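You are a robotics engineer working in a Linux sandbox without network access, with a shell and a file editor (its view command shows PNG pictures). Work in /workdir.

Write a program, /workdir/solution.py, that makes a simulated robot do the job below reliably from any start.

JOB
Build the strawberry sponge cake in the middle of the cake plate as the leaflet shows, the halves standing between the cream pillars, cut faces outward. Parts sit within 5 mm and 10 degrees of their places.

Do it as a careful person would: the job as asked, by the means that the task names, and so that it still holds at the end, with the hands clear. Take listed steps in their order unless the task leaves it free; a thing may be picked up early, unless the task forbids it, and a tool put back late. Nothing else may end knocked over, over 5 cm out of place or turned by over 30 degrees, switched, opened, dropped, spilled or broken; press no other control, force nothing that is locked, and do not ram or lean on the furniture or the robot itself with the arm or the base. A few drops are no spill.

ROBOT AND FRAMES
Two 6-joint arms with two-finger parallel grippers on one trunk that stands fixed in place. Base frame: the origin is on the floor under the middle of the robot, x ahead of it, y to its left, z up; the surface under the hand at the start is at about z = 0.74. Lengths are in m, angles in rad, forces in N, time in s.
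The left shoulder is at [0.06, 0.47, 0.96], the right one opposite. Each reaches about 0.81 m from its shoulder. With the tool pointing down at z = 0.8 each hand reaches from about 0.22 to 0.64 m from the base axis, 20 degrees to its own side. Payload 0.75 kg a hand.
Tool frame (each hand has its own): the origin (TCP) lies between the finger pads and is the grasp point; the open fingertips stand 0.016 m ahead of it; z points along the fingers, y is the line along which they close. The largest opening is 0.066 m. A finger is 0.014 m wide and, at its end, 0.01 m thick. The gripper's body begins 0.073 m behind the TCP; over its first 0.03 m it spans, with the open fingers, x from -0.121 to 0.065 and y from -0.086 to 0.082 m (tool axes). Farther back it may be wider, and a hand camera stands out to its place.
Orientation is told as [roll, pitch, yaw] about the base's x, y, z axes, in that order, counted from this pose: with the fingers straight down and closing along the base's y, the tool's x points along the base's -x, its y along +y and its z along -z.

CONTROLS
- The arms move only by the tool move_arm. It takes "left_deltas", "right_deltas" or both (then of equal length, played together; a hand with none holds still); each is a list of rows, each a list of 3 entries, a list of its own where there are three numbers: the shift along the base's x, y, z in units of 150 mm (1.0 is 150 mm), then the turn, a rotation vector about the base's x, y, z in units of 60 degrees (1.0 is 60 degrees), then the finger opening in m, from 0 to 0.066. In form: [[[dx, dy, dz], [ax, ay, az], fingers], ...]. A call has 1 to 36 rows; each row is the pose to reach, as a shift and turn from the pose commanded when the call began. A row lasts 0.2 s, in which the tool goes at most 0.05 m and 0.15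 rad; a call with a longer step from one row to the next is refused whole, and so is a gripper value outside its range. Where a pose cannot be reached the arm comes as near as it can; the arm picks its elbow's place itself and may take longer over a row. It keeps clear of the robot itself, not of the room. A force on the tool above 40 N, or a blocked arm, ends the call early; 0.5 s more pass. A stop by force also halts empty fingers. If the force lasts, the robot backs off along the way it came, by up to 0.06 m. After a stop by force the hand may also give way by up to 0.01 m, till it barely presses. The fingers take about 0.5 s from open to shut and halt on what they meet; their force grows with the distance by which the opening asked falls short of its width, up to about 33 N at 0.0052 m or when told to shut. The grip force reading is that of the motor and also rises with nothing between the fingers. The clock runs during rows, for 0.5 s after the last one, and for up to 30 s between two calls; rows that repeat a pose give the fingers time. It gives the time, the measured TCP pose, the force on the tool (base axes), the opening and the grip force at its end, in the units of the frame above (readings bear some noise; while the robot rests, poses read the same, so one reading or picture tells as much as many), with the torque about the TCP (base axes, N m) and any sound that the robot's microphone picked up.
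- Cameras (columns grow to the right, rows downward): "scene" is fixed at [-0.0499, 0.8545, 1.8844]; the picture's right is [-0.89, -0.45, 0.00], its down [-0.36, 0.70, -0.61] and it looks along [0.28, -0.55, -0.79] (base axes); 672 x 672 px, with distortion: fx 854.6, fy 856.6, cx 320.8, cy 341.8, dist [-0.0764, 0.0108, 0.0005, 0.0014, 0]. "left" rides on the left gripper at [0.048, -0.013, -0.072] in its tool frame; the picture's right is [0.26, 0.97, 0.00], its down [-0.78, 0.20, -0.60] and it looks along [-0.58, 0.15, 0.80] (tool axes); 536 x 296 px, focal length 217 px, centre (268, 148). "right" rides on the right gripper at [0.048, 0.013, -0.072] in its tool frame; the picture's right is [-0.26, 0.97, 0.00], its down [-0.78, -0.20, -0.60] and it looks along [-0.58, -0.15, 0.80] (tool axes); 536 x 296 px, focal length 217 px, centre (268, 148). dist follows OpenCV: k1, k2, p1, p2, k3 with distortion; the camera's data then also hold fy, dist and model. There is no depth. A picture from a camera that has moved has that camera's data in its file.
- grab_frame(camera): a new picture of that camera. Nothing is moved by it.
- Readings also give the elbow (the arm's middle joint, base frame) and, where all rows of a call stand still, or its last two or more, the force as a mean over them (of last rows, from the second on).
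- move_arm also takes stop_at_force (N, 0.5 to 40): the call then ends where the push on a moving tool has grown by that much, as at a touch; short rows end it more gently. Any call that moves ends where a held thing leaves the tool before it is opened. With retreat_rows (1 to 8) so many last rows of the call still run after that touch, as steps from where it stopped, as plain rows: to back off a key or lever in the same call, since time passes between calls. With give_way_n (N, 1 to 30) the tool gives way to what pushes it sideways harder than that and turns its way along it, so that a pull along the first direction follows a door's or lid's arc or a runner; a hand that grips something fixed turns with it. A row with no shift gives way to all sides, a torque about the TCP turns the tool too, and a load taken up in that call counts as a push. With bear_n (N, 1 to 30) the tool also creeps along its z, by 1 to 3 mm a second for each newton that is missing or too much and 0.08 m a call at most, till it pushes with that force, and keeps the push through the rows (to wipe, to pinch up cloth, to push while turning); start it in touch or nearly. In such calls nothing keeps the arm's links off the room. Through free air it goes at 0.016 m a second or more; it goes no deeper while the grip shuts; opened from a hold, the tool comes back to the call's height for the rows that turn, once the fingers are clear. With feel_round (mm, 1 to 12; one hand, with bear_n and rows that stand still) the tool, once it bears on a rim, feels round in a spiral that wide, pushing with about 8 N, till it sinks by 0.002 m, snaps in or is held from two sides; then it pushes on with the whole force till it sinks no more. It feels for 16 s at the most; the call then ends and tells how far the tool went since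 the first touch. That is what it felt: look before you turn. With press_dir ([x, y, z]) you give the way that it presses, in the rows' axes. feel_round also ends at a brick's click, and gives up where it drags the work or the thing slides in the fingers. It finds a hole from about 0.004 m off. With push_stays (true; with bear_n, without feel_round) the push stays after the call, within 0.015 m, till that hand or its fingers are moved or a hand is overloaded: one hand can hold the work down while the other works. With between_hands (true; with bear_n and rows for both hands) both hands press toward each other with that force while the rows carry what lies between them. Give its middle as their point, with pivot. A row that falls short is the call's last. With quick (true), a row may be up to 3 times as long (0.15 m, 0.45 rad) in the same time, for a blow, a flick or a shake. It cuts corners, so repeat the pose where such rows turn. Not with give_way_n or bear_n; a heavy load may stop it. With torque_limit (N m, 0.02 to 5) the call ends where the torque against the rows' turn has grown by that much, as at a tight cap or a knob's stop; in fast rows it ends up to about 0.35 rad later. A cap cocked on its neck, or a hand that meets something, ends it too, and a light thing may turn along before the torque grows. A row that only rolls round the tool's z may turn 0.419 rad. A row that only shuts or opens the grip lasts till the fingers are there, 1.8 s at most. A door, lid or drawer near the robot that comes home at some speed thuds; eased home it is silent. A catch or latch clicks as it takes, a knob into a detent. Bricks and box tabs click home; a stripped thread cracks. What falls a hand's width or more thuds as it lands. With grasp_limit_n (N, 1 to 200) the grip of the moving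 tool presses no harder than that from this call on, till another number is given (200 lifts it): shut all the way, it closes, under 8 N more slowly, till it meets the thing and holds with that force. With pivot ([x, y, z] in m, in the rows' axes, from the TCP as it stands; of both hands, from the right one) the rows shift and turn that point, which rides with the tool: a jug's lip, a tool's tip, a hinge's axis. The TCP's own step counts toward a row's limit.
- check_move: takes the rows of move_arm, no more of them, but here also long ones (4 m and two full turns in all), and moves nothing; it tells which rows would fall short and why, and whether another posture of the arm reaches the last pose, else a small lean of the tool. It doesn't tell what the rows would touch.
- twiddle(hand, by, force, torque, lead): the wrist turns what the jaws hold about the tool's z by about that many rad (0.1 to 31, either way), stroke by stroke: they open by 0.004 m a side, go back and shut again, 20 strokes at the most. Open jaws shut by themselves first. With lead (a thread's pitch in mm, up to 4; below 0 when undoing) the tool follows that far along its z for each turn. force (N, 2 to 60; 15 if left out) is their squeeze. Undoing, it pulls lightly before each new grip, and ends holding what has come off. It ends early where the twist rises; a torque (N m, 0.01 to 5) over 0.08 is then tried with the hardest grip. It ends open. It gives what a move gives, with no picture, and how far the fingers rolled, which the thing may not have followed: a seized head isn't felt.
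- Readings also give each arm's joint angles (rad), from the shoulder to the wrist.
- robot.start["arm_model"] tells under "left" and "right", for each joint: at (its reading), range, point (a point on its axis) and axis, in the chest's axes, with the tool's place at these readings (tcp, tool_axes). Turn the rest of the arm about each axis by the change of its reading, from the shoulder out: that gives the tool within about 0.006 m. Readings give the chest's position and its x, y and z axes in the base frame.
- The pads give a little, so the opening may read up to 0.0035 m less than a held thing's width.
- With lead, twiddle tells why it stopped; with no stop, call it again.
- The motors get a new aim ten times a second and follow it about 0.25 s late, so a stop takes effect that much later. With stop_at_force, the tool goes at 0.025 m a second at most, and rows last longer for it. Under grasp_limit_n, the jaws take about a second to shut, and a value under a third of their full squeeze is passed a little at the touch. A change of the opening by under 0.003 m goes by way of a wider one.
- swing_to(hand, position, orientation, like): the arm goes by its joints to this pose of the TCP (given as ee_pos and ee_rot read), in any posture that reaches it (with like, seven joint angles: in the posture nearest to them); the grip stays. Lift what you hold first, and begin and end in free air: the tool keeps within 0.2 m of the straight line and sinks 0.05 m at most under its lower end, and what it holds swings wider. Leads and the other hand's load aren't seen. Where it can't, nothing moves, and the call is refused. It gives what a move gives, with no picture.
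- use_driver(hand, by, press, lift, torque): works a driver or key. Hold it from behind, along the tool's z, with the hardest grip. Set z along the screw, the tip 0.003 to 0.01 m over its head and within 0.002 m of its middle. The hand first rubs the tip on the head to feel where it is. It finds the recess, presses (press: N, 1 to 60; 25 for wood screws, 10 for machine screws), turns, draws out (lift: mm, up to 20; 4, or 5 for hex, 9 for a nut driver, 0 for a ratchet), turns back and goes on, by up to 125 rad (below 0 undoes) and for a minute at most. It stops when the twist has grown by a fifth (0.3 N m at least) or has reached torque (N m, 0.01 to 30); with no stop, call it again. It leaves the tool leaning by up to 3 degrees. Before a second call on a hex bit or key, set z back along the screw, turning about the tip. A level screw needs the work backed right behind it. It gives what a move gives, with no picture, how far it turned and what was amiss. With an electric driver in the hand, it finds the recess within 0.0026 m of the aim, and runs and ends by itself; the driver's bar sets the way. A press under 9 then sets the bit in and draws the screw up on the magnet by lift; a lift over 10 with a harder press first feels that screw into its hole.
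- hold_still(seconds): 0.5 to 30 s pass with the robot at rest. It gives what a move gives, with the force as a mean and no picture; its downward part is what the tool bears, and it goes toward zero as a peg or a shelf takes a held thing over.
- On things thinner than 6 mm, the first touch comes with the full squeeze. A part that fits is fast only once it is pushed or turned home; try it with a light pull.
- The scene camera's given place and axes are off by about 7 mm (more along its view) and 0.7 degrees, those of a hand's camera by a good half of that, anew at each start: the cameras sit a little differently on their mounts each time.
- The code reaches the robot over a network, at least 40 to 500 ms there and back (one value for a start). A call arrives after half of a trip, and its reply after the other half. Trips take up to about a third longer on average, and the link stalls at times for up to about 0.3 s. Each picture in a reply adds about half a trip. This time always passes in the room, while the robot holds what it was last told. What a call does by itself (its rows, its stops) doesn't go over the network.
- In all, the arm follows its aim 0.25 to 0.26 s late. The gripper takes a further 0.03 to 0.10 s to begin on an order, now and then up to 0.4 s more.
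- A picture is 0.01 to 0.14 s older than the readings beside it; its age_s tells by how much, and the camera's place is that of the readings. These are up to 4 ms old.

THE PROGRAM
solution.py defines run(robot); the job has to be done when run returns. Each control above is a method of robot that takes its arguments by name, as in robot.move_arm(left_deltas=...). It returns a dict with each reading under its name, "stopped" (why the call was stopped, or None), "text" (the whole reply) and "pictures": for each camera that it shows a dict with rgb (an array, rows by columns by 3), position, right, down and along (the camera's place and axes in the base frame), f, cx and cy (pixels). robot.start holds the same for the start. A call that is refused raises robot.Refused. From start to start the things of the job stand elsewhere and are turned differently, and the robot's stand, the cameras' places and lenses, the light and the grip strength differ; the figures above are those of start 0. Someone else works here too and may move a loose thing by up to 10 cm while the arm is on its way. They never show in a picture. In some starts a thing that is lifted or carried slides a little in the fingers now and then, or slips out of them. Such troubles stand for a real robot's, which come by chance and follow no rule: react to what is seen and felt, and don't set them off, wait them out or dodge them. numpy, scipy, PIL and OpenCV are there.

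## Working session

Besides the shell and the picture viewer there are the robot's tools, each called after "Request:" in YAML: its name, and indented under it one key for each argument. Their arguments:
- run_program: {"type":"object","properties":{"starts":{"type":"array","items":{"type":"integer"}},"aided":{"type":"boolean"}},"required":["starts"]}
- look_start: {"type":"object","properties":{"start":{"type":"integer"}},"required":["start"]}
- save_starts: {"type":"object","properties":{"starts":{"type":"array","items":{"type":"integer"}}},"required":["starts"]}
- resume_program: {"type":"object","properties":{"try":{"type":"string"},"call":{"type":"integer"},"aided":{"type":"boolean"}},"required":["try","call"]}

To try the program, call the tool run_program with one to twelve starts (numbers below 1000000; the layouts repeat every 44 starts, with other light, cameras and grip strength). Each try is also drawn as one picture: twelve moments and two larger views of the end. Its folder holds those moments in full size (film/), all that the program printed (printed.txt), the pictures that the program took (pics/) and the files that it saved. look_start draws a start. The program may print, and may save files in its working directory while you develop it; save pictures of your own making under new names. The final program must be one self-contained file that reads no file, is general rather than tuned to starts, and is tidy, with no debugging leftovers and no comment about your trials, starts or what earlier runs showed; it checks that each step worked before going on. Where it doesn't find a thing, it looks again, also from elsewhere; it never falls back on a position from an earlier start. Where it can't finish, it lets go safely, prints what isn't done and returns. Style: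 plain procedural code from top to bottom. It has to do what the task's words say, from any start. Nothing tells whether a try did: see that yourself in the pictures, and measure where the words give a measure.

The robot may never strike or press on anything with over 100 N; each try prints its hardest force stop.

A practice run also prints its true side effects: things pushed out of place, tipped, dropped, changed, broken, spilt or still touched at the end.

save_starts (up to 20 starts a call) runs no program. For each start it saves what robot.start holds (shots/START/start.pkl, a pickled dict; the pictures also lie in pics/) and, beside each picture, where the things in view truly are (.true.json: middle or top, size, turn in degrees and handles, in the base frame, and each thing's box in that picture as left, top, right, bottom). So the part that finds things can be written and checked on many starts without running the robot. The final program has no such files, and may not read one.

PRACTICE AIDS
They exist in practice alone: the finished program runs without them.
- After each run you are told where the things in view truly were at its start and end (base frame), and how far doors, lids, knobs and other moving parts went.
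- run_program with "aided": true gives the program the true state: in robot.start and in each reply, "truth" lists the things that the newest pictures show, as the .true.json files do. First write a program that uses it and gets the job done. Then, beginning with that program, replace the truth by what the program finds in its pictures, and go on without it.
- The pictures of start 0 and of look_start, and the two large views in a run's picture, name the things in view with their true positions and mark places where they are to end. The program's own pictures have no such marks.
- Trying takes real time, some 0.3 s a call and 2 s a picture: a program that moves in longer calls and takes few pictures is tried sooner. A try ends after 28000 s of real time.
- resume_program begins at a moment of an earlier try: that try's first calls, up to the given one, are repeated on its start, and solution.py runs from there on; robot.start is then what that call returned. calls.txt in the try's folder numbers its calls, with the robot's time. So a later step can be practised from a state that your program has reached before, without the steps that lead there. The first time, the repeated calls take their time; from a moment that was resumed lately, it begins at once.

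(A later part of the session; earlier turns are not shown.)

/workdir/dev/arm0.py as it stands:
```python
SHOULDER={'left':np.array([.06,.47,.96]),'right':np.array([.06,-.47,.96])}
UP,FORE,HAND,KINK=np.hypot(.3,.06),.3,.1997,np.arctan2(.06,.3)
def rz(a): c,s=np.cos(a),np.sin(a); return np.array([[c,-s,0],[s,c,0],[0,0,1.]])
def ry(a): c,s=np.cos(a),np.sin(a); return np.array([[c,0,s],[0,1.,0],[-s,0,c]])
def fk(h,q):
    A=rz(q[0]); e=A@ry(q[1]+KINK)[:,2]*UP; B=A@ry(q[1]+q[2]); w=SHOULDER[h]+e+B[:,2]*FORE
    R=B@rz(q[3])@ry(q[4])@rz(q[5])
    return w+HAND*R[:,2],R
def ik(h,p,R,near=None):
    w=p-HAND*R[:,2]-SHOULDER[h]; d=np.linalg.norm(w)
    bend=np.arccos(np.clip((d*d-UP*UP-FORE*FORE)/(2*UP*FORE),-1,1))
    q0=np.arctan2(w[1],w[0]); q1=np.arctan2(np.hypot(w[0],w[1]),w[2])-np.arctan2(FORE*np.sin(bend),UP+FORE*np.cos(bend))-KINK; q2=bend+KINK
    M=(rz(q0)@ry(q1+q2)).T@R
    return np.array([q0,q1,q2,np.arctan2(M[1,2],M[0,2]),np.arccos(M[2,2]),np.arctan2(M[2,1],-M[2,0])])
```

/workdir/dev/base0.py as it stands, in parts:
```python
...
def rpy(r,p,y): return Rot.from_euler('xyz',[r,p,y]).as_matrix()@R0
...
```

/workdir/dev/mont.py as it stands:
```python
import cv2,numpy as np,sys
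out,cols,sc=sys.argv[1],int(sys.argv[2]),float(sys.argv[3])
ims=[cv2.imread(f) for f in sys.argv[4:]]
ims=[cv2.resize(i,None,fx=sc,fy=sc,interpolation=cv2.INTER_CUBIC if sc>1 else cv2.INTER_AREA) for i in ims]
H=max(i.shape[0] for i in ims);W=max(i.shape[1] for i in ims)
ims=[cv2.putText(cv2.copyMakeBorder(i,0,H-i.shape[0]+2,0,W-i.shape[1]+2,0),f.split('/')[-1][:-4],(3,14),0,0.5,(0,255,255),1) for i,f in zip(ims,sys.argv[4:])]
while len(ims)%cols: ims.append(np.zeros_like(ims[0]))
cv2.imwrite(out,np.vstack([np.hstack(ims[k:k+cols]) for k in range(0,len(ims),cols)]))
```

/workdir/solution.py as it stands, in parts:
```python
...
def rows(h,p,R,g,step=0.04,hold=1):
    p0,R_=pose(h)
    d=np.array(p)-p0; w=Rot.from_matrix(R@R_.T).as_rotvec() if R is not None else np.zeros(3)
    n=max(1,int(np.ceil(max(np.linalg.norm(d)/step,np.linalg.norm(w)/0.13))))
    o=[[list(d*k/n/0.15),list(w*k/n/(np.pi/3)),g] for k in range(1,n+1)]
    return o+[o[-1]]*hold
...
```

```bash
cd /workdir; cat > dev/p3.py <<'E'
import pickle,sys,numpy as np
exec(open('dev/base0.py').read()); exec(open('dev/arm0.py').read())
np.set_printoptions(precision=2,suppress=True,linewidth=170)
for run in ('006_start5','006_start49','006_start93'):
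    D=pickle.load(open(f'dev/cal_{run}.pkl','rb'))
    for h in SHOULDER:
        o=[]
        for c,s,p,x,sd,med in D:
            if c==h:
                R=rpy(*s[h+'_ee_rot']); o.append(np.r_[R.T@(p['position']-s[h+'_ee_pos']),R.T@p['right'],R.T@p['along']]*1e3)
        print(run,h,np.median(o,0),1.48*np.median(abs(o-np.median(o,0)),0))
from scipy.optimize import least_squares
def torque(h,q):
    A=rz(q[0]); B=A@ry(q[1]+q[2]); C=B@rz(q[3]); p,R=fk(h,q); z=R[:,2]
    return [np.sin(q[1]+KINK),np.sin(q[1]+q[2]),z[:2]@A[:2,0],np.cross(z,[0,0,-1])@B[:,2],np.cross(z,[0,0,-1])@C[:,1]]
for run in ('008_start15','008_start25'):
  out,st=pickle.load(open(f'runs/{run}/out.pkl','rb'))
  for h in SHOULDER:
    Qm=np.array([ik(h,np.array(r[h+'_ee_pos']),rpy(*r[h+'_ee_rot'])) for _,_,r in out])
    T=np.array([torque(h,q) for q in Qm]); sg=np.sign(np.diff(Qm,axis=0,prepend=Qm[:1]))
    use=np.array([t=='slow' for t,_,_ in out])
    def res(v):
        Qc=np.array([ik(h,c[h][0]+v[:3]*1e-3,c[h][1]@Rot.from_rotvec(v[3:6]*1e-3).as_matrix()) for _,c,_ in out])
        b=np.c_[0*T[:,0],T[:,:3]@v[12:15],T[:,1:3]@v[15:17],T[:,3]*v[17],T[:,4]*v[18],0*T[:,0]]
        return ((Qc-Qm)*1e3-sg*v[6:12]-b)[use]
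    s=least_squares(lambda v:np.r_[res(v).ravel(),v*0.02],np.zeros(19))
    print(run,h,'off',s.x[:6],'d',s.x[6:12],'g',s.x[12:],'res',res(s.x).std(0),st[h+'_ee_rot'])
E
python3 dev/p3.py
```

```text
006_start5 left [  47.44  -13.04  -73.05  255.72  966.74   -0.01 -576.33  152.24  802.94] [0.27 0.25 0.24 0.97 0.29 0.86 0.5  0.87 0.55]
006_start5 right [  48.48   12.76  -72.54 -256.31  966.58   -0.86 -576.93 -152.38  802.4 ] [0.18 0.31 0.14 0.6  0.17 0.74 1.25 0.63 0.89]
006_start49 left [  48.12  -12.1   -73.07  256.6   966.52   -0.3  -577.29  153.74  801.91] [0.29 0.18 0.17 0.79 0.21 1.07 0.55 0.97 0.34]
006_start49 right [  48.26   12.66  -72.54 -255.32  966.85    0.37 -577.15 -152.58  802.26] [0.28 0.2  0.19 0.49 0.14 0.92 0.71 0.83 0.57]
006_start93 left [  47.55  -13.08  -73.09  255.08  966.95   -1.25 -577.62  153.5   801.73] [0.21 0.29 0.32 0.98 0.22 1.1  1.08 1.19 0.99]
006_start93 right [  48.48   12.76  -72.56 -256.76  966.47    0.59 -577.75 -153.94  801.62] [0.2  0.23 0.14 0.88 0.23 1.32 1.08 1.14 0.79]
008_start15 left off [ 0.04 -0.8   6.58  0.92 -1.49  3.5 ] d [ 2.67 10.99  8.76  2.84  3.22  1.72] g [ -7.01 -19.45  -3.38  -0.65  -6.93  -8.54  -4.05] res [1.72 7.43 4.37 3.02 3.27 4.01] [0.009, 0.014, -0.001]
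008_start15 right off [-0.14 -0.02  7.69 -5.39 -1.72 -5.05] d [ 2.85 12.96  5.7   2.86  3.56  2.51] g [-10.14 -11.97  -5.22  -8.31  -0.65  -7.95  -3.2 ] res [1.36 2.87 3.81 3.31 3.26 4.3 ] [-0.012, 0.007, 0.006]
008_start25 left off [ 1.8  -1.7   7.84  1.79 -5.09  3.97] d [ 3.18 11.6   7.69  4.28  4.19  3.41] g [-13.52 -11.34  -5.02 -10.73   0.68 -13.47  -3.1 ] res [1.65 2.48 5.18 3.41 5.04 5.18] [0.012, 0.011, -0.003]
008_start25 right off [ 0.55 -0.54  7.95 -4.25 -2.11 -3.12] d [ 1.72 11.29  7.77  2.5   3.39  3.07] g [-12.71  -4.98  -8.05 -13.84   1.66  -4.86  -8.11] res [2.28 4.93 3.18 3.19 3.22 4.6 ] [-0.016, 0.007, 0.003]
```

```bash
cd /workdir; cat > dev/m1.py <<'E'
import numpy as np, cv2, pickle, time
from scipy.spatial.transform import Rotation as Rot
from types import SimpleNamespace
np.set_printoptions(precision=1,suppress=True,linewidth=170)
SHOULDER={'left':np.array([.06,.47,.96]),'right':np.array([.06,-.47,.96])}
UP,FORE,HAND,KINK=np.hypot(.3,.06),.3,.1997,np.arctan2(.06,.3)
DOWN=np.diag([-1.,1,-1])
PLAY=np.array([2.5,12,7,3.5,3.5,2])*1e-3
S=SimpleNamespace()
def rz(a): c,s=np.cos(a),np.sin(a); return np.array([[c,-s,0],[s,c,0],[0,0,1.]])
def ry(a): c,s=np.cos(a),np.sin(a); return np.array([[c,0,s],[0,1.,0],[-s,0,c]])
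def rx(a): c,s=np.cos(a),np.sin(a); return np.array([[1.,0,0],[0,c,-s],[0,s,c]])
def att(heading,tilt,roll=0): return rz(heading)@ry(-tilt)@rx(roll)@DOWN
def deg(*a): return att(*np.radians(a))
def wrap(a): return (a+np.pi)%(2*np.pi)-np.pi
def fk(h,q):
    A=rz(q[0]); e=A@ry(q[1]+KINK)[:,2]*UP; B=A@ry(q[1]+q[2]); w=SHOULDER[h]+e+B[:,2]*FORE
    R=B@rz(q[3])@ry(q[4])@rz(q[5])
    return w+HAND*R[:,2],R
def ik(h,p,R):
    w=p-HAND*R[:,2]-SHOULDER[h]; d=min(np.linalg.norm(w),0.6)
    bend=np.arccos(np.clip((d*d-UP*UP-FORE*FORE)/(2*UP*FORE),-1,1))
    q0=np.arctan2(w[1],w[0]); q1=np.arctan2(np.hypot(w[0],w[1]),w[2])-np.arctan2(FORE*np.sin(bend),UP+FORE*np.cos(bend))-KINK; q2=bend+KINK
    M=(rz(q0)@ry(q1+q2)).T@R
    return np.array([q0,q1,q2,np.arctan2(M[1,2],M[0,2]),np.arccos(M[2,2]),np.arctan2(M[2,1],-M[2,0])])
def joints(h):
    return ik(h,np.array(S.last[h+'_ee_pos']),Rot.from_euler('xyz',S.last[h+'_ee_rot']).as_matrix()@DOWN)
def pose(h): return fk(h,joints(h)+S.off[h])
def sag(q):
    fore=np.sin(q[1]+q[2])
    return 1e-3*np.array([0,-11*np.sin(q[1]+KINK)-11*fore,-8*fore,8*fore*np.sin(q[3])*np.sin(q[4]),0,0])
def euler(h,p,R):
    r,t,y=Rot.from_matrix(R@DOWN).as_euler('xyz'); w=p-HAND*R[:,2]-SHOULDER[h]; az=np.arctan2(w[1],w[0])
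    return np.array([az+wrap(y-az),-t,r])
def line(h,a,b,step):
    e0,e1=euler(h,*a),euler(h,*b)
    n=int(max(np.linalg.norm(b[0]-a[0])/step,np.linalg.norm(e1-e0)/min(0.12,step*8)))+1
    return [ik(h,a[0]+(b[0]-a[0])*k/n,att(*(e0+(e1-e0)*k/n)))-S.off[h] for k in range(1,n+1)]
def drive(h,path,relax=True,**kw):
    for i in range(0,len(path),30):
        part=path[i:i+30]; last=i+30>=len(path)
        q0=joints(h); lead=S.lead[h].copy(); cmd=[q0+lead+sag(q0)]; prev=q0; moved=np.zeros(6)
        for q in part:
            d=q-prev; prev=q
            moved=np.where(moved*d>0,moved+d,d)
            lead=np.where(abs(moved)>1e-3,PLAY*np.sign(moved),lead)
            cmd.append(q+lead+sag(q))
        edge=cmd[-1]
        if relax and last: cmd+=[edge,edge-lead*0.8]
        P=[fk(h,c) for c in cmd]; rows=[]; a=np.zeros(6)
        for p,R in P[1:]:
            b=np.r_[p-P[0][0],Rot.from_matrix(R@P[0][1].T).as_rotvec()]
            n=int(max(np.linalg.norm((b-a)[:3])/0.049,np.linalg.norm((b-a)[3:])/0.145))+1 if np.linalg.norm((b-a)[3:])<3 else 1
            for k in range(1,n+1):
                c=a+(b-a)*k/n; rows.append([list(c[:3]/0.15),list(c[3:]/(np.pi/3)),S.grip[h]])
            a=b
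        S.last=S.robot.move_arm(**{h+'_deltas':rows[:36]},**kw)
        q=joints(h)
        held=np.clip(edge-q-sag(q),-PLAY,PLAY)
        S.lead[h]=np.where((abs(moved)>4e-3)&(abs(q-q0)>2e-3),lead,held)+cmd[-1]-edge
        if S.last['stopped']: log('stopped',S.last['stopped']); break
def move(h,p,R,step=0.03,tol=None,**kw):
    p=np.array(p,float)
    for i in range(4):
        drive(h,line(h,pose(h),(p,R),step),**kw)
        q,Q=pose(h)
        log(' move' if i==0 else '   fix',h,np.round(p*1e3),'err',(q-p)*1e3,np.degrees(Rot.from_matrix(Q@R.T).as_rotvec()),'F',np.round(S.last[h+'_contact_force']))
        if tol is None or np.linalg.norm(q-p)<tol: break
def grip(h,g,**kw):
    S.grip[h]=g; S.last=S.robot.move_arm(**{h+'_deltas':[[[0,0,0],[0,0,0],g]]*2},**kw)
    log(' grip',g,S.last[h+'_gripper_width'],S.last[h+'_grip_force'],S.last['stopped'])
def snap(c,name=None):
    r=S.robot.grab_frame(camera=c); r['state']=S.last; r['pose']={h:pose(h) for h in SHOULDER}
    S.log.append((c,name,r))
    if name: cv2.imwrite(name+'.png',r['pictures'][c]['rgb'][:,:,::-1])
    return r
def log(*a): print(*a,file=S.file,flush=True)
def init(robot):
    S.robot=robot; S.last=robot.start; S.grip={'left':0.066,'right':0.066}; S.log=[]; S.file=open('log.txt','w')
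    S.lead={h:np.zeros(6) for h in SHOULDER}
    S.off={'left':np.radians([-0.54,0.4,0.56,1.85,-0.82,1.81]),'right':np.radians([0.11,0.06,0.33,-0.1,-0.74,1.03])}
def true(name,near=None):
    T=[t for c in ('scene','left','right') for t in S.robot.grab_frame(camera=c)['truth'] if t['name']==name]
    if near is not None: T.sort(key=lambda t:np.linalg.norm(np.array(t['centre'])[:2]-near[:2]))
    t=T[0] if T else None
    log('TRUE',name,t and (t['centre'],t['yaw'],t['tilt'],t['size'],t['foot_top_z']))
    return t
def park(h): move(h,[0.2,0.55 if h=='left' else -0.55,1.05],deg(0,0),0.045)
E
cat > dev/e1.py <<'E'
def run(robot):
    init(robot)
    # gripper photos
    for i,(R,g) in enumerate(((deg(-90,0),0.03),(deg(0,0),0.066),(deg(0,0),0.02),(deg(90,0),0.0))):
        if i==0: move('right',[0.3,-0.3,1.0],deg(0,0),0.045)
        S.grip['left']=g
        move('left',[0.33,0.10,0.90],R,0.045)
        if i==0: move('right',[0.33,-0.03,0.935],deg(90,55),0.045)
        snap('right',f'g{i}')
    move('left',[0.33,0.20,0.92],deg(-90,0),0.045); snap('right','g4')
    move('left',[0.33,0.20,0.92],deg(0,0),0.045); snap('right','g5')
    move('right',[0.3,-0.3,1.0],deg(0,0),0.045); park('right')
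    h='left'; S.grip[h]=0.066; rng=np.random.default_rng(0)
    R=deg(-50,30)
    for i in range(3):
        P=np.array([0.47,0.0,0.80])+rng.normal(0,0.01,3)
        move(h,P+[-0.02,0.02,0.1],R); move(h,P+[0,0,0.03],R,0.01,tol=0.0008); move(h,P,R,0.005,tol=0.0008)
    # plate towing
    true('cake plate'); grip(h,0.03)
    R=deg(-55,15); P=np.array([0.367,0.014,0.745])-0.016*R[:,2]
    move(h,P+[0,0,0.05],R); move(h,P+[0,0,0.01],R,0.01,tol=0.001)
    for z in (0.004,0.002,0,-0.002,-0.004,-0.006,-0.008): move(h,P+[0,0,z],R,0.003,relax=False)
    for k in (1,2,3,4):
        move(h,P+[0.02*k,0,-0.006],R,0.004,relax=False); true('cake plate')
    move(h,P+[0.08,0,0.05],R,0.01); true('cake plate'); park(h)
    pickle.dump(S.log,open('log.pkl','wb'))
E
cat dev/m1.py dev/e1.py > solution.py
```

```text
(no output)
```

Request:
run_program:
  starts: [5]
  aided: true

```text
start 5: the program ran to its end; ended at 117 s after 77 calls; force stops 1, the hardest at 40 N; side effects: none; picture: runs/009_start5/film.png
truly, at the start (base frame, m): cake plate middle [0.367, 0.014, 0.745], turned 1.0 degrees; pillared sponge middle [0.485, 0.315, 0.806], turned -90.0 degrees; nested sponge middle [0.465, -0.261, 0.797], turned -90.0 degrees; strawberry half middle [0.352, 0.441, 0.76], turned -46.0 degrees; strawberry half middle [0.467, 0.206, 0.76], turned -133.0 degrees; strawberry half middle [0.557, 0.2, 0.76], turned -165.0 degrees; strawberry half middle [0.289, 0.508, 0.756], turned 114.0 degrees; strawberry half middle [0.279, 0.205, 0.76], turned -34.0 degrees; strawberry half middle [0.345, 0.242, 0.76], turned -166.0 degrees; hulled strawberry middle [0.265, -0.355, 0.76], turned -90.0 degrees; hulled strawberry middle [0.265, -0.289, 0.76], turned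 -43.0 degrees; hulled strawberry middle [0.266, -0.223, 0.76], turned 4.0 degrees; hulled strawberry middle [0.331, -0.356, 0.76], turned 51.0 degrees; hulled strawberry middle [0.331, -0.29, 0.76], turned 98.0 degrees; hulled strawberry middle [0.332, -0.224, 0.76], turned 145.0 degrees; flower pick middle [0.384, 0.216, 0.787], turned -90.0 degrees
truly, at the end (base frame, m): cake plate middle [0.429, 0.033, 0.745], turned 3.0 degrees; pillared sponge middle [0.485, 0.315, 0.806], turned -90.0 degrees; nested sponge middle [0.465, -0.261, 0.797], turned -90.0 degrees; strawberry half middle [0.352, 0.441, 0.76], turned -46.0 degrees; strawberry half middle [0.467, 0.206, 0.76], turned -133.0 degrees; strawberry half middle [0.557, 0.2, 0.76], turned -165.0 degrees; strawberry half middle [0.289, 0.508, 0.756], turned 114.0 degrees; strawberry half middle [0.279, 0.205, 0.76], turned -34.0 degrees; strawberry half middle [0.345, 0.242, 0.76], turned -166.0 degrees; hulled strawberry middle [0.265, -0.355, 0.76], turned -90.0 degrees; hulled strawberry middle [0.265, -0.289, 0.76], turned -43.0 degrees; hulled strawberry middle [0.266, -0.223, 0.76], turned 4.0 degrees; hulled strawberry middle [0.331, -0.356, 0.76], turned 51.0 degrees; hulled strawberry middle [0.331, -0.29, 0.76], turned 98.0 degrees; hulled strawberry middle [0.332, -0.224, 0.76], turned 145.0 degrees; flower pick middle [0.384, 0.216, 0.787], turned -90.0 degrees
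```

```bash
cd /workdir; cd $(ls -d runs/*/ | tail -1); tr -s ' ' < log.txt | tail -n +9;  python3 ../../dev/mont.py ../../view/a.png 3 1.2 g?.png
```

```text
 move right [ 300. -300. 1000.] err [-0.6 -0.7 1.2] [ 0.3 -0.1 0.2] F [-2. -1. -2.]
 move right [ 200. -550. 1050.] err [-1.6 2.6 -0.1] [ 0. 0.4 -0.1] F [ 2. -0. -1.]
 move left [451. 19. 906.] err [ 0.6 4.5 -1.2] [0.3 0.2 0.4] F [-8. 8. -2.]
 move left [471. -1. 836.] err [-1.1 -5.2 1.3] [-0.5 -0.1 -0.2] F [ 6. -7. 1.]
 fix left [471. -1. 836.] err [-3. -0.4 -5.2] [ 0.6 0.1 -0.6] F [ 3. -2. -3.]
 fix left [471. -1. 836.] err [-0.5 -0.5 -0.9] [0. 0.2 0.1] F [ 3. -4. -3.]
 fix left [471. -1. 836.] err [-1.1 0.1 -2.3] [ 0.1 0. -0.2] F [ 12. -14. -3.]
 move left [471. -1. 806.] err [-0.4 0.4 6.1] [-0.3 -0.3 0.1] F [-1. 2. 0.]
 fix left [471. -1. 806.] err [-0.2 -0.5 -0.3] [ 0.3 0.2 -0.3] F [0. 0. 0.]
 move left [451. 15. 904.] err [ 0. 0.8 -4.1] [0.6 0.2 0. ] F [ 9. -10. -2.]
 move left [471. -5. 834.] err [ 0.4 -0.6 3.6] [-0.4 -0. 0.1] F [-2. 4. 0.]
 fix left [471. -5. 834.] err [ 0.7 -0.9 3.7] [-0.5 -0.2 -0. ] F [ 3. -4. 1.]
 fix left [471. -5. 834.] err [ 0.2 1.1 -1.5] [ 0.2 -0. -0.1] F [ 3. -4. 1.]
 fix left [471. -5. 834.] err [-1.4 2.8 -4.4] [0.3 0.4 0.4] F [-0. 1. -2.]
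 move left [471. -5. 804.] err [ 0.4 -0.6 2. ] [-0.2 -0.3 0. ] F [-3. 4. 0.]
 fix left [471. -5. 804.] err [-0.8 -0.9 0.5] [-0. 0.3 -0.2] F [-9. 10. 1.]
 fix left [471. -5. 804.] err [ 0.6 -1.4 1.4] [-0.4 -0.1 0.3] F [-9. 10. 1.]
 fix left [471. -5. 804.] err [-0.6 -0. -0.3] [ 0.2 -0. -0.1] F [-1. -0. 0.]
 move left [463. 29. 893.] err [-0. -1.2 -3.6] [ 0.3 -0.2 0. ] F [ 6. -6. -3.]
 move left [483. 9. 823.] err [-0.1 0.8 2.5] [-0. -0.1 -0.2] F [-5. 5. 0.]
 fix left [483. 9. 823.] err [ 1.1 -0.9 -0.4] [-0.2 -0.1 -0.1] F [-2. 2. -1.]
 fix left [483. 9. 823.] err [-1.5 2. -4.3] [ 0.4 0.5 -0.1] F [ 8. -9. -3.]
 fix left [483. 9. 823.] err [ 1.8 -0.1 0.4] [-0.3 -0.4 0.2] F [ 12. -13. -3.]
 move left [483. 9. 793.] err [-0.9 -1.3 5.5] [-0.3 -0.1 0.2] F [-5. 5. 2.]
 fix left [483. 9. 793.] err [-1. -2.6 1. ] [-0.3 -0.3 -0.3] F [-3. 3. 1.]
 fix left [483. 9. 793.] err [0.6 0.1 0.6] [ 0. -0.1 0.3] F [-6. 6. -0.]
TRUE cake plate ([0.367, 0.014, 0.745], 1.0, 0, [0.22, 0.22, 0.01], [0.74, 0.75])
 grip 0.03 0.0297 0.0 None
 move left [365. 17. 810.] err [-0.4 1.9 -4.8] [ 0.6 -0.1 -0.2] F [ 2. -4. -4.]
 move left [365. 17. 770.] err [ 0.5 -0.5 3.7] [-0.2 -0. -0. ] F [-2. 2. 1.]
 fix left [365. 17. 770.] err [ 0.7 0.6 -0.5] [0.2 0.2 0.4] F [-4. 6. -0.]
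 fix left [365. 17. 770.] err [ 1.6 -1. 0.7] [-0.2 -0.1 -0. ] F [-2. 4. -0.]
 fix left [365. 17. 770.] err [-0.6 -1.6 -0.2] [-0.2 -0.1 0.1] F [ 4. -7. -2.]
 move left [365. 17. 764.] err [-0.1 -0.1 1.4] [-0.4 -0.2 -0. ] F [ 1. -2. 4.]
 move left [365. 17. 762.] err [-0.9 1.9 0.3] [0.2 0.2 0.2] F [-8. 13. 8.]
 move left [365. 17. 760.] err [0.1 0.2 2. ] [ 0.1 0.1 -0. ] F [-10. 14. 11.]
 move left [365. 17. 758.] err [ 1. -1.4 4.2] [-0.2 -0.4 -0.2] F [-3. 6. 16.]
 move left [365. 17. 756.] err [ 1.8 -2.1 5.9] [-0.6 -0.3 -0.2] F [-7. 10. 22.]
 move left [365. 17. 754.] err [ 1.8 -2.2 7.9] [-0.3 -0.7 -0.2] F [-10. 17. 29.]
stopped stopped in row 4 (left hand): the force on the tool passed its limit at 40 N (the readings are from after the stop); the commanded pose is now the measured one
 move left [365. 17. 752.] err [ 2.7 -3.5 10.3] [-0.9 -0.8 0.1] F [0. 0. 5.]
 move left [385. 17. 754.] err [-1. -5.9 8. ] [-0.8 -0.6 -0.5] F [-9. 12. 6.]
TRUE cake plate ([0.369, 0.011, 0.745], 1.0, 0, [0.22, 0.22, 0.01], [0.74, 0.75])
 move left [405. 17. 754.] err [-10.3 -10.1 7.8] [-0.7 0.1 -0.3] F [-13. 12. 12.]
TRUE cake plate ([0.373, 0.009, 0.745], 0.0, 0, [0.22, 0.22, 0.01], [0.74, 0.75])
 move left [425. 17. 754.] err [ -4.9 -12.5 7.5] [-0.9 -0.3 -1.2] F [-14. 7. 15.]
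TRUE cake plate ([0.396, 0.007, 0.745], -1.0, 0, [0.22, 0.22, 0.01], [0.74, 0.75])
 move left [445. 17. 754.] err [-5.4 -9.9 7.2] [-0.8 -0.4 -0.8] F [-15. 5. 20.]
TRUE cake plate ([0.415, 0.009, 0.745], -1.0, 0, [0.22, 0.22, 0.01], [0.74, 0.75])
 move left [445. 17. 810.] err [ 21.4 34.7 -26.2] [2.4 1. 3.2] F [ 4. -4. -3.]
TRUE cake plate ([0.429, 0.033, 0.745], 3.0, 0, [0.22, 0.22, 0.01], [0.74, 0.75])
 move left [ 200. 550. 1050.] err [-0.2 0.4 3.2] [ 0.2 -0.5 -0. ] F [-2. -2. -4.]
```

View /workdir/view/a.png

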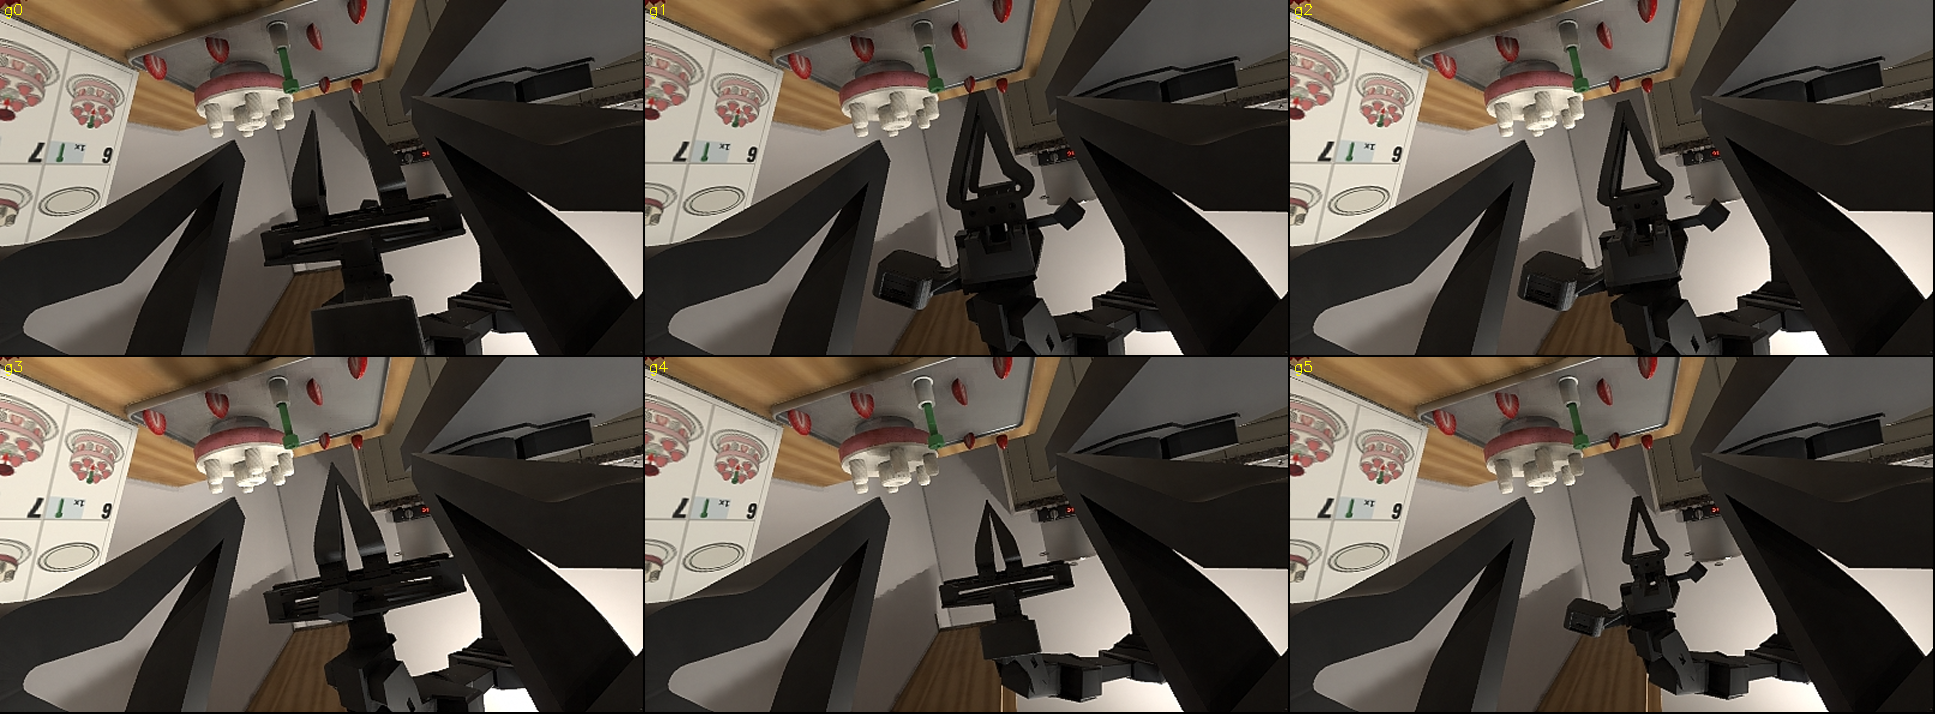

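```bash
cd /workdir; cat > dev/e1.py <<'E'
def run(robot):
    init(robot)
    move('left',[0.47,0.10,0.85],deg(-40,30),0.04); move('right',[0.35,-0.42,0.86],deg(30,10),0.04)
    out=[]; q0={h:joints(h) for h in SHOULDER}; c={h:q0[h].copy() for h in SHOULDER}
    step=np.array([1,2,1.5,1.5,1.5,1])*1e-3
    for s in [1]*14+[-1]*28+[1]*28+[0]*3:
        a={}
        for h in SHOULDER:
            p0,R0=fk(h,c[h]); c[h]=c[h]+s*step; p,R=fk(h,c[h])
            a[h+'_deltas']=[[list((p-p0)/0.15),list(Rot.from_matrix(R@R0.T).as_rotvec()/(np.pi/3)),0.066]]
        S.last=robot.move_arm(**a)
        out.append({h:(c[h]-q0[h],joints(h),S.last[h+'_contact_force'],S.last[h+'_ft_torque'],S.last[h+'_joint angles']) for h in SHOULDER})
    pickle.dump(out,open('out.pkl','wb'))
E
cat dev/m1.py dev/e1.py > solution.py; cat > dev/plot.py <<'E'
import cv2,numpy as np
COL=[(200,0,0),(0,0,220),(0,150,0),(0,140,220),(150,0,150),(0,0,0)]
def panel(series,title='',W=330,H=240):
    im=np.full((H,W,3),255,np.uint8); xs=np.concatenate([s[0] for s in series]); ys=np.concatenate([s[1] for s in series])
    x0,x1,y0,y1=xs.min(),xs.max()+1e-9,ys.min(),ys.max()+1e-9
    f=lambda x,y:np.stack([10+(W-20)*(np.asarray(x)-x0)/(x1-x0),H-20-(H-40)*(np.asarray(y)-y0)/(y1-y0)],-1).astype(np.int32)
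    if y0<0<y1: cv2.line(im,tuple(f(x0,0)),tuple(f(x1,0)),(200,200,200))
    for s,c in zip(series,COL):
        P=f(*s[:2])
        if len(s)<3: cv2.polylines(im,[P],False,c,1,cv2.LINE_AA)
        for p in P: cv2.circle(im,tuple(p),1,c,-1)
    cv2.putText(im,f'{title} y {y0:.3g}..{y1:.3g} x {x0:.3g}..{x1:.3g}',(3,12),0,0.4,(0,0,0),1); cv2.rectangle(im,(0,0),(W-1,H-1),(0,0,0))
    return im
def grid(ims,cols,path):
    ims=list(ims)
    while len(ims)%cols: ims.append(np.zeros_like(ims[0]))
    cv2.imwrite(path,np.vstack([np.hstack(ims[k:k+cols]) for k in range(0,len(ims),cols)]))
E
cat > dev/p4.py <<'E'
import sys; sys.path.insert(0,'dev')
from plot import *
exec(open('dev/m1.py').read())
out=pickle.load(open(sys.argv[1],'rb')); ims=[]
def jac(h,q):
    p,R=fk(h,q); J=[]
    for j in range(6):
        a,A=fk(h,q+np.eye(6)[j]*1e-6); J.append(np.r_[a-p,Rot.from_matrix(A@R.T).as_rotvec()]*1e6)
    return np.array(J).T
for h in SHOULDER:
    C=np.array([o[h][0] for o in out])*1e3; Q=np.array([o[h][1] for o in out]); T=np.array([jac(h,o[h][1]).T@np.r_[o[h][2],o[h][3]] for o in out]); Q=(Q-Q[0])*1e3; t=np.arange(len(C))
    ims+=[panel([(t,C[:,j]),(t,Q[:,j])],f'{h} q{j}') for j in range(6)]
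    ims+=[panel([((C-Q)[:,j],T[:,j])],f'tau{j}') for j in range(6)]
grid(ims,6,'view/a.png')
E
```

```text
(no output)
```

Request:
run_program:
  starts: [5]
  aided: true

```text
start 5: the program ran to its end; ended at 72 s after 75 calls; force stops 0; side effects: none; picture: runs/010_start5/film.png
truly, at the start (base frame, m): cake plate middle [0.367, 0.014, 0.745], turned 1.0 degrees; pillared sponge middle [0.485, 0.315, 0.806], turned -90.0 degrees; nested sponge middle [0.465, -0.261, 0.797], turned -90.0 degrees; strawberry half middle [0.352, 0.441, 0.76], turned -46.0 degrees; strawberry half middle [0.467, 0.206, 0.76], turned -133.0 degrees; strawberry half middle [0.557, 0.2, 0.76], turned -165.0 degrees; strawberry half middle [0.289, 0.508, 0.756], turned 114.0 degrees; strawberry half middle [0.279, 0.205, 0.76], turned -34.0 degrees; strawberry half middle [0.345, 0.242, 0.76], turned -166.0 degrees; hulled strawberry middle [0.265, -0.355, 0.76], turned -90.0 degrees; hulled strawberry middle [0.265, -0.289, 0.76], turned -43.0 degrees; hulled strawberry middle [0.266, -0.223, 0.76], turned 4.0 degrees; hulled strawberry middle [0.331, -0.356, 0.76], turned 51.0 degrees; hulled strawberry middle [0.331, -0.29, 0.76], turned 98.0 degrees; hulled strawberry middle [0.332, -0.224, 0.76], turned 145.0 degrees; flower pick middle [0.384, 0.216, 0.787], turned -90.0 degrees
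truly, at the end (base frame, m): cake plate middle [0.367, 0.014, 0.745], turned 1.0 degrees; pillared sponge middle [0.485, 0.315, 0.806], turned -90.0 degrees; nested sponge middle [0.465, -0.261, 0.797], turned -90.0 degrees; strawberry half middle [0.352, 0.441, 0.76], turned -46.0 degrees; strawberry half middle [0.467, 0.206, 0.76], turned -133.0 degrees; strawberry half middle [0.557, 0.2, 0.76], turned -165.0 degrees; strawberry half middle [0.289, 0.508, 0.756], turned 114.0 degrees; strawberry half middle [0.279, 0.205, 0.76], turned -34.0 degrees; strawberry half middle [0.345, 0.242, 0.76], turned -166.0 degrees; hulled strawberry middle [0.265, -0.355, 0.76], turned -90.0 degrees; hulled strawberry middle [0.265, -0.289, 0.76], turned -43.0 degrees; hulled strawberry middle [0.266, -0.223, 0.76], turned 4.0 degrees; hulled strawberry middle [0.331, -0.356, 0.76], turned 51.0 degrees; hulled strawberry middle [0.331, -0.29, 0.76], turned 98.0 degrees; hulled strawberry middle [0.332, -0.224, 0.76], turned 145.0 degrees; flower pick middle [0.384, 0.216, 0.787], turned -90.0 degrees
```

```bash
cd /workdir; python3 dev/p4.py $(ls -d runs/*/ | tail -1)out.pkl
```

```text
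(no output)
```

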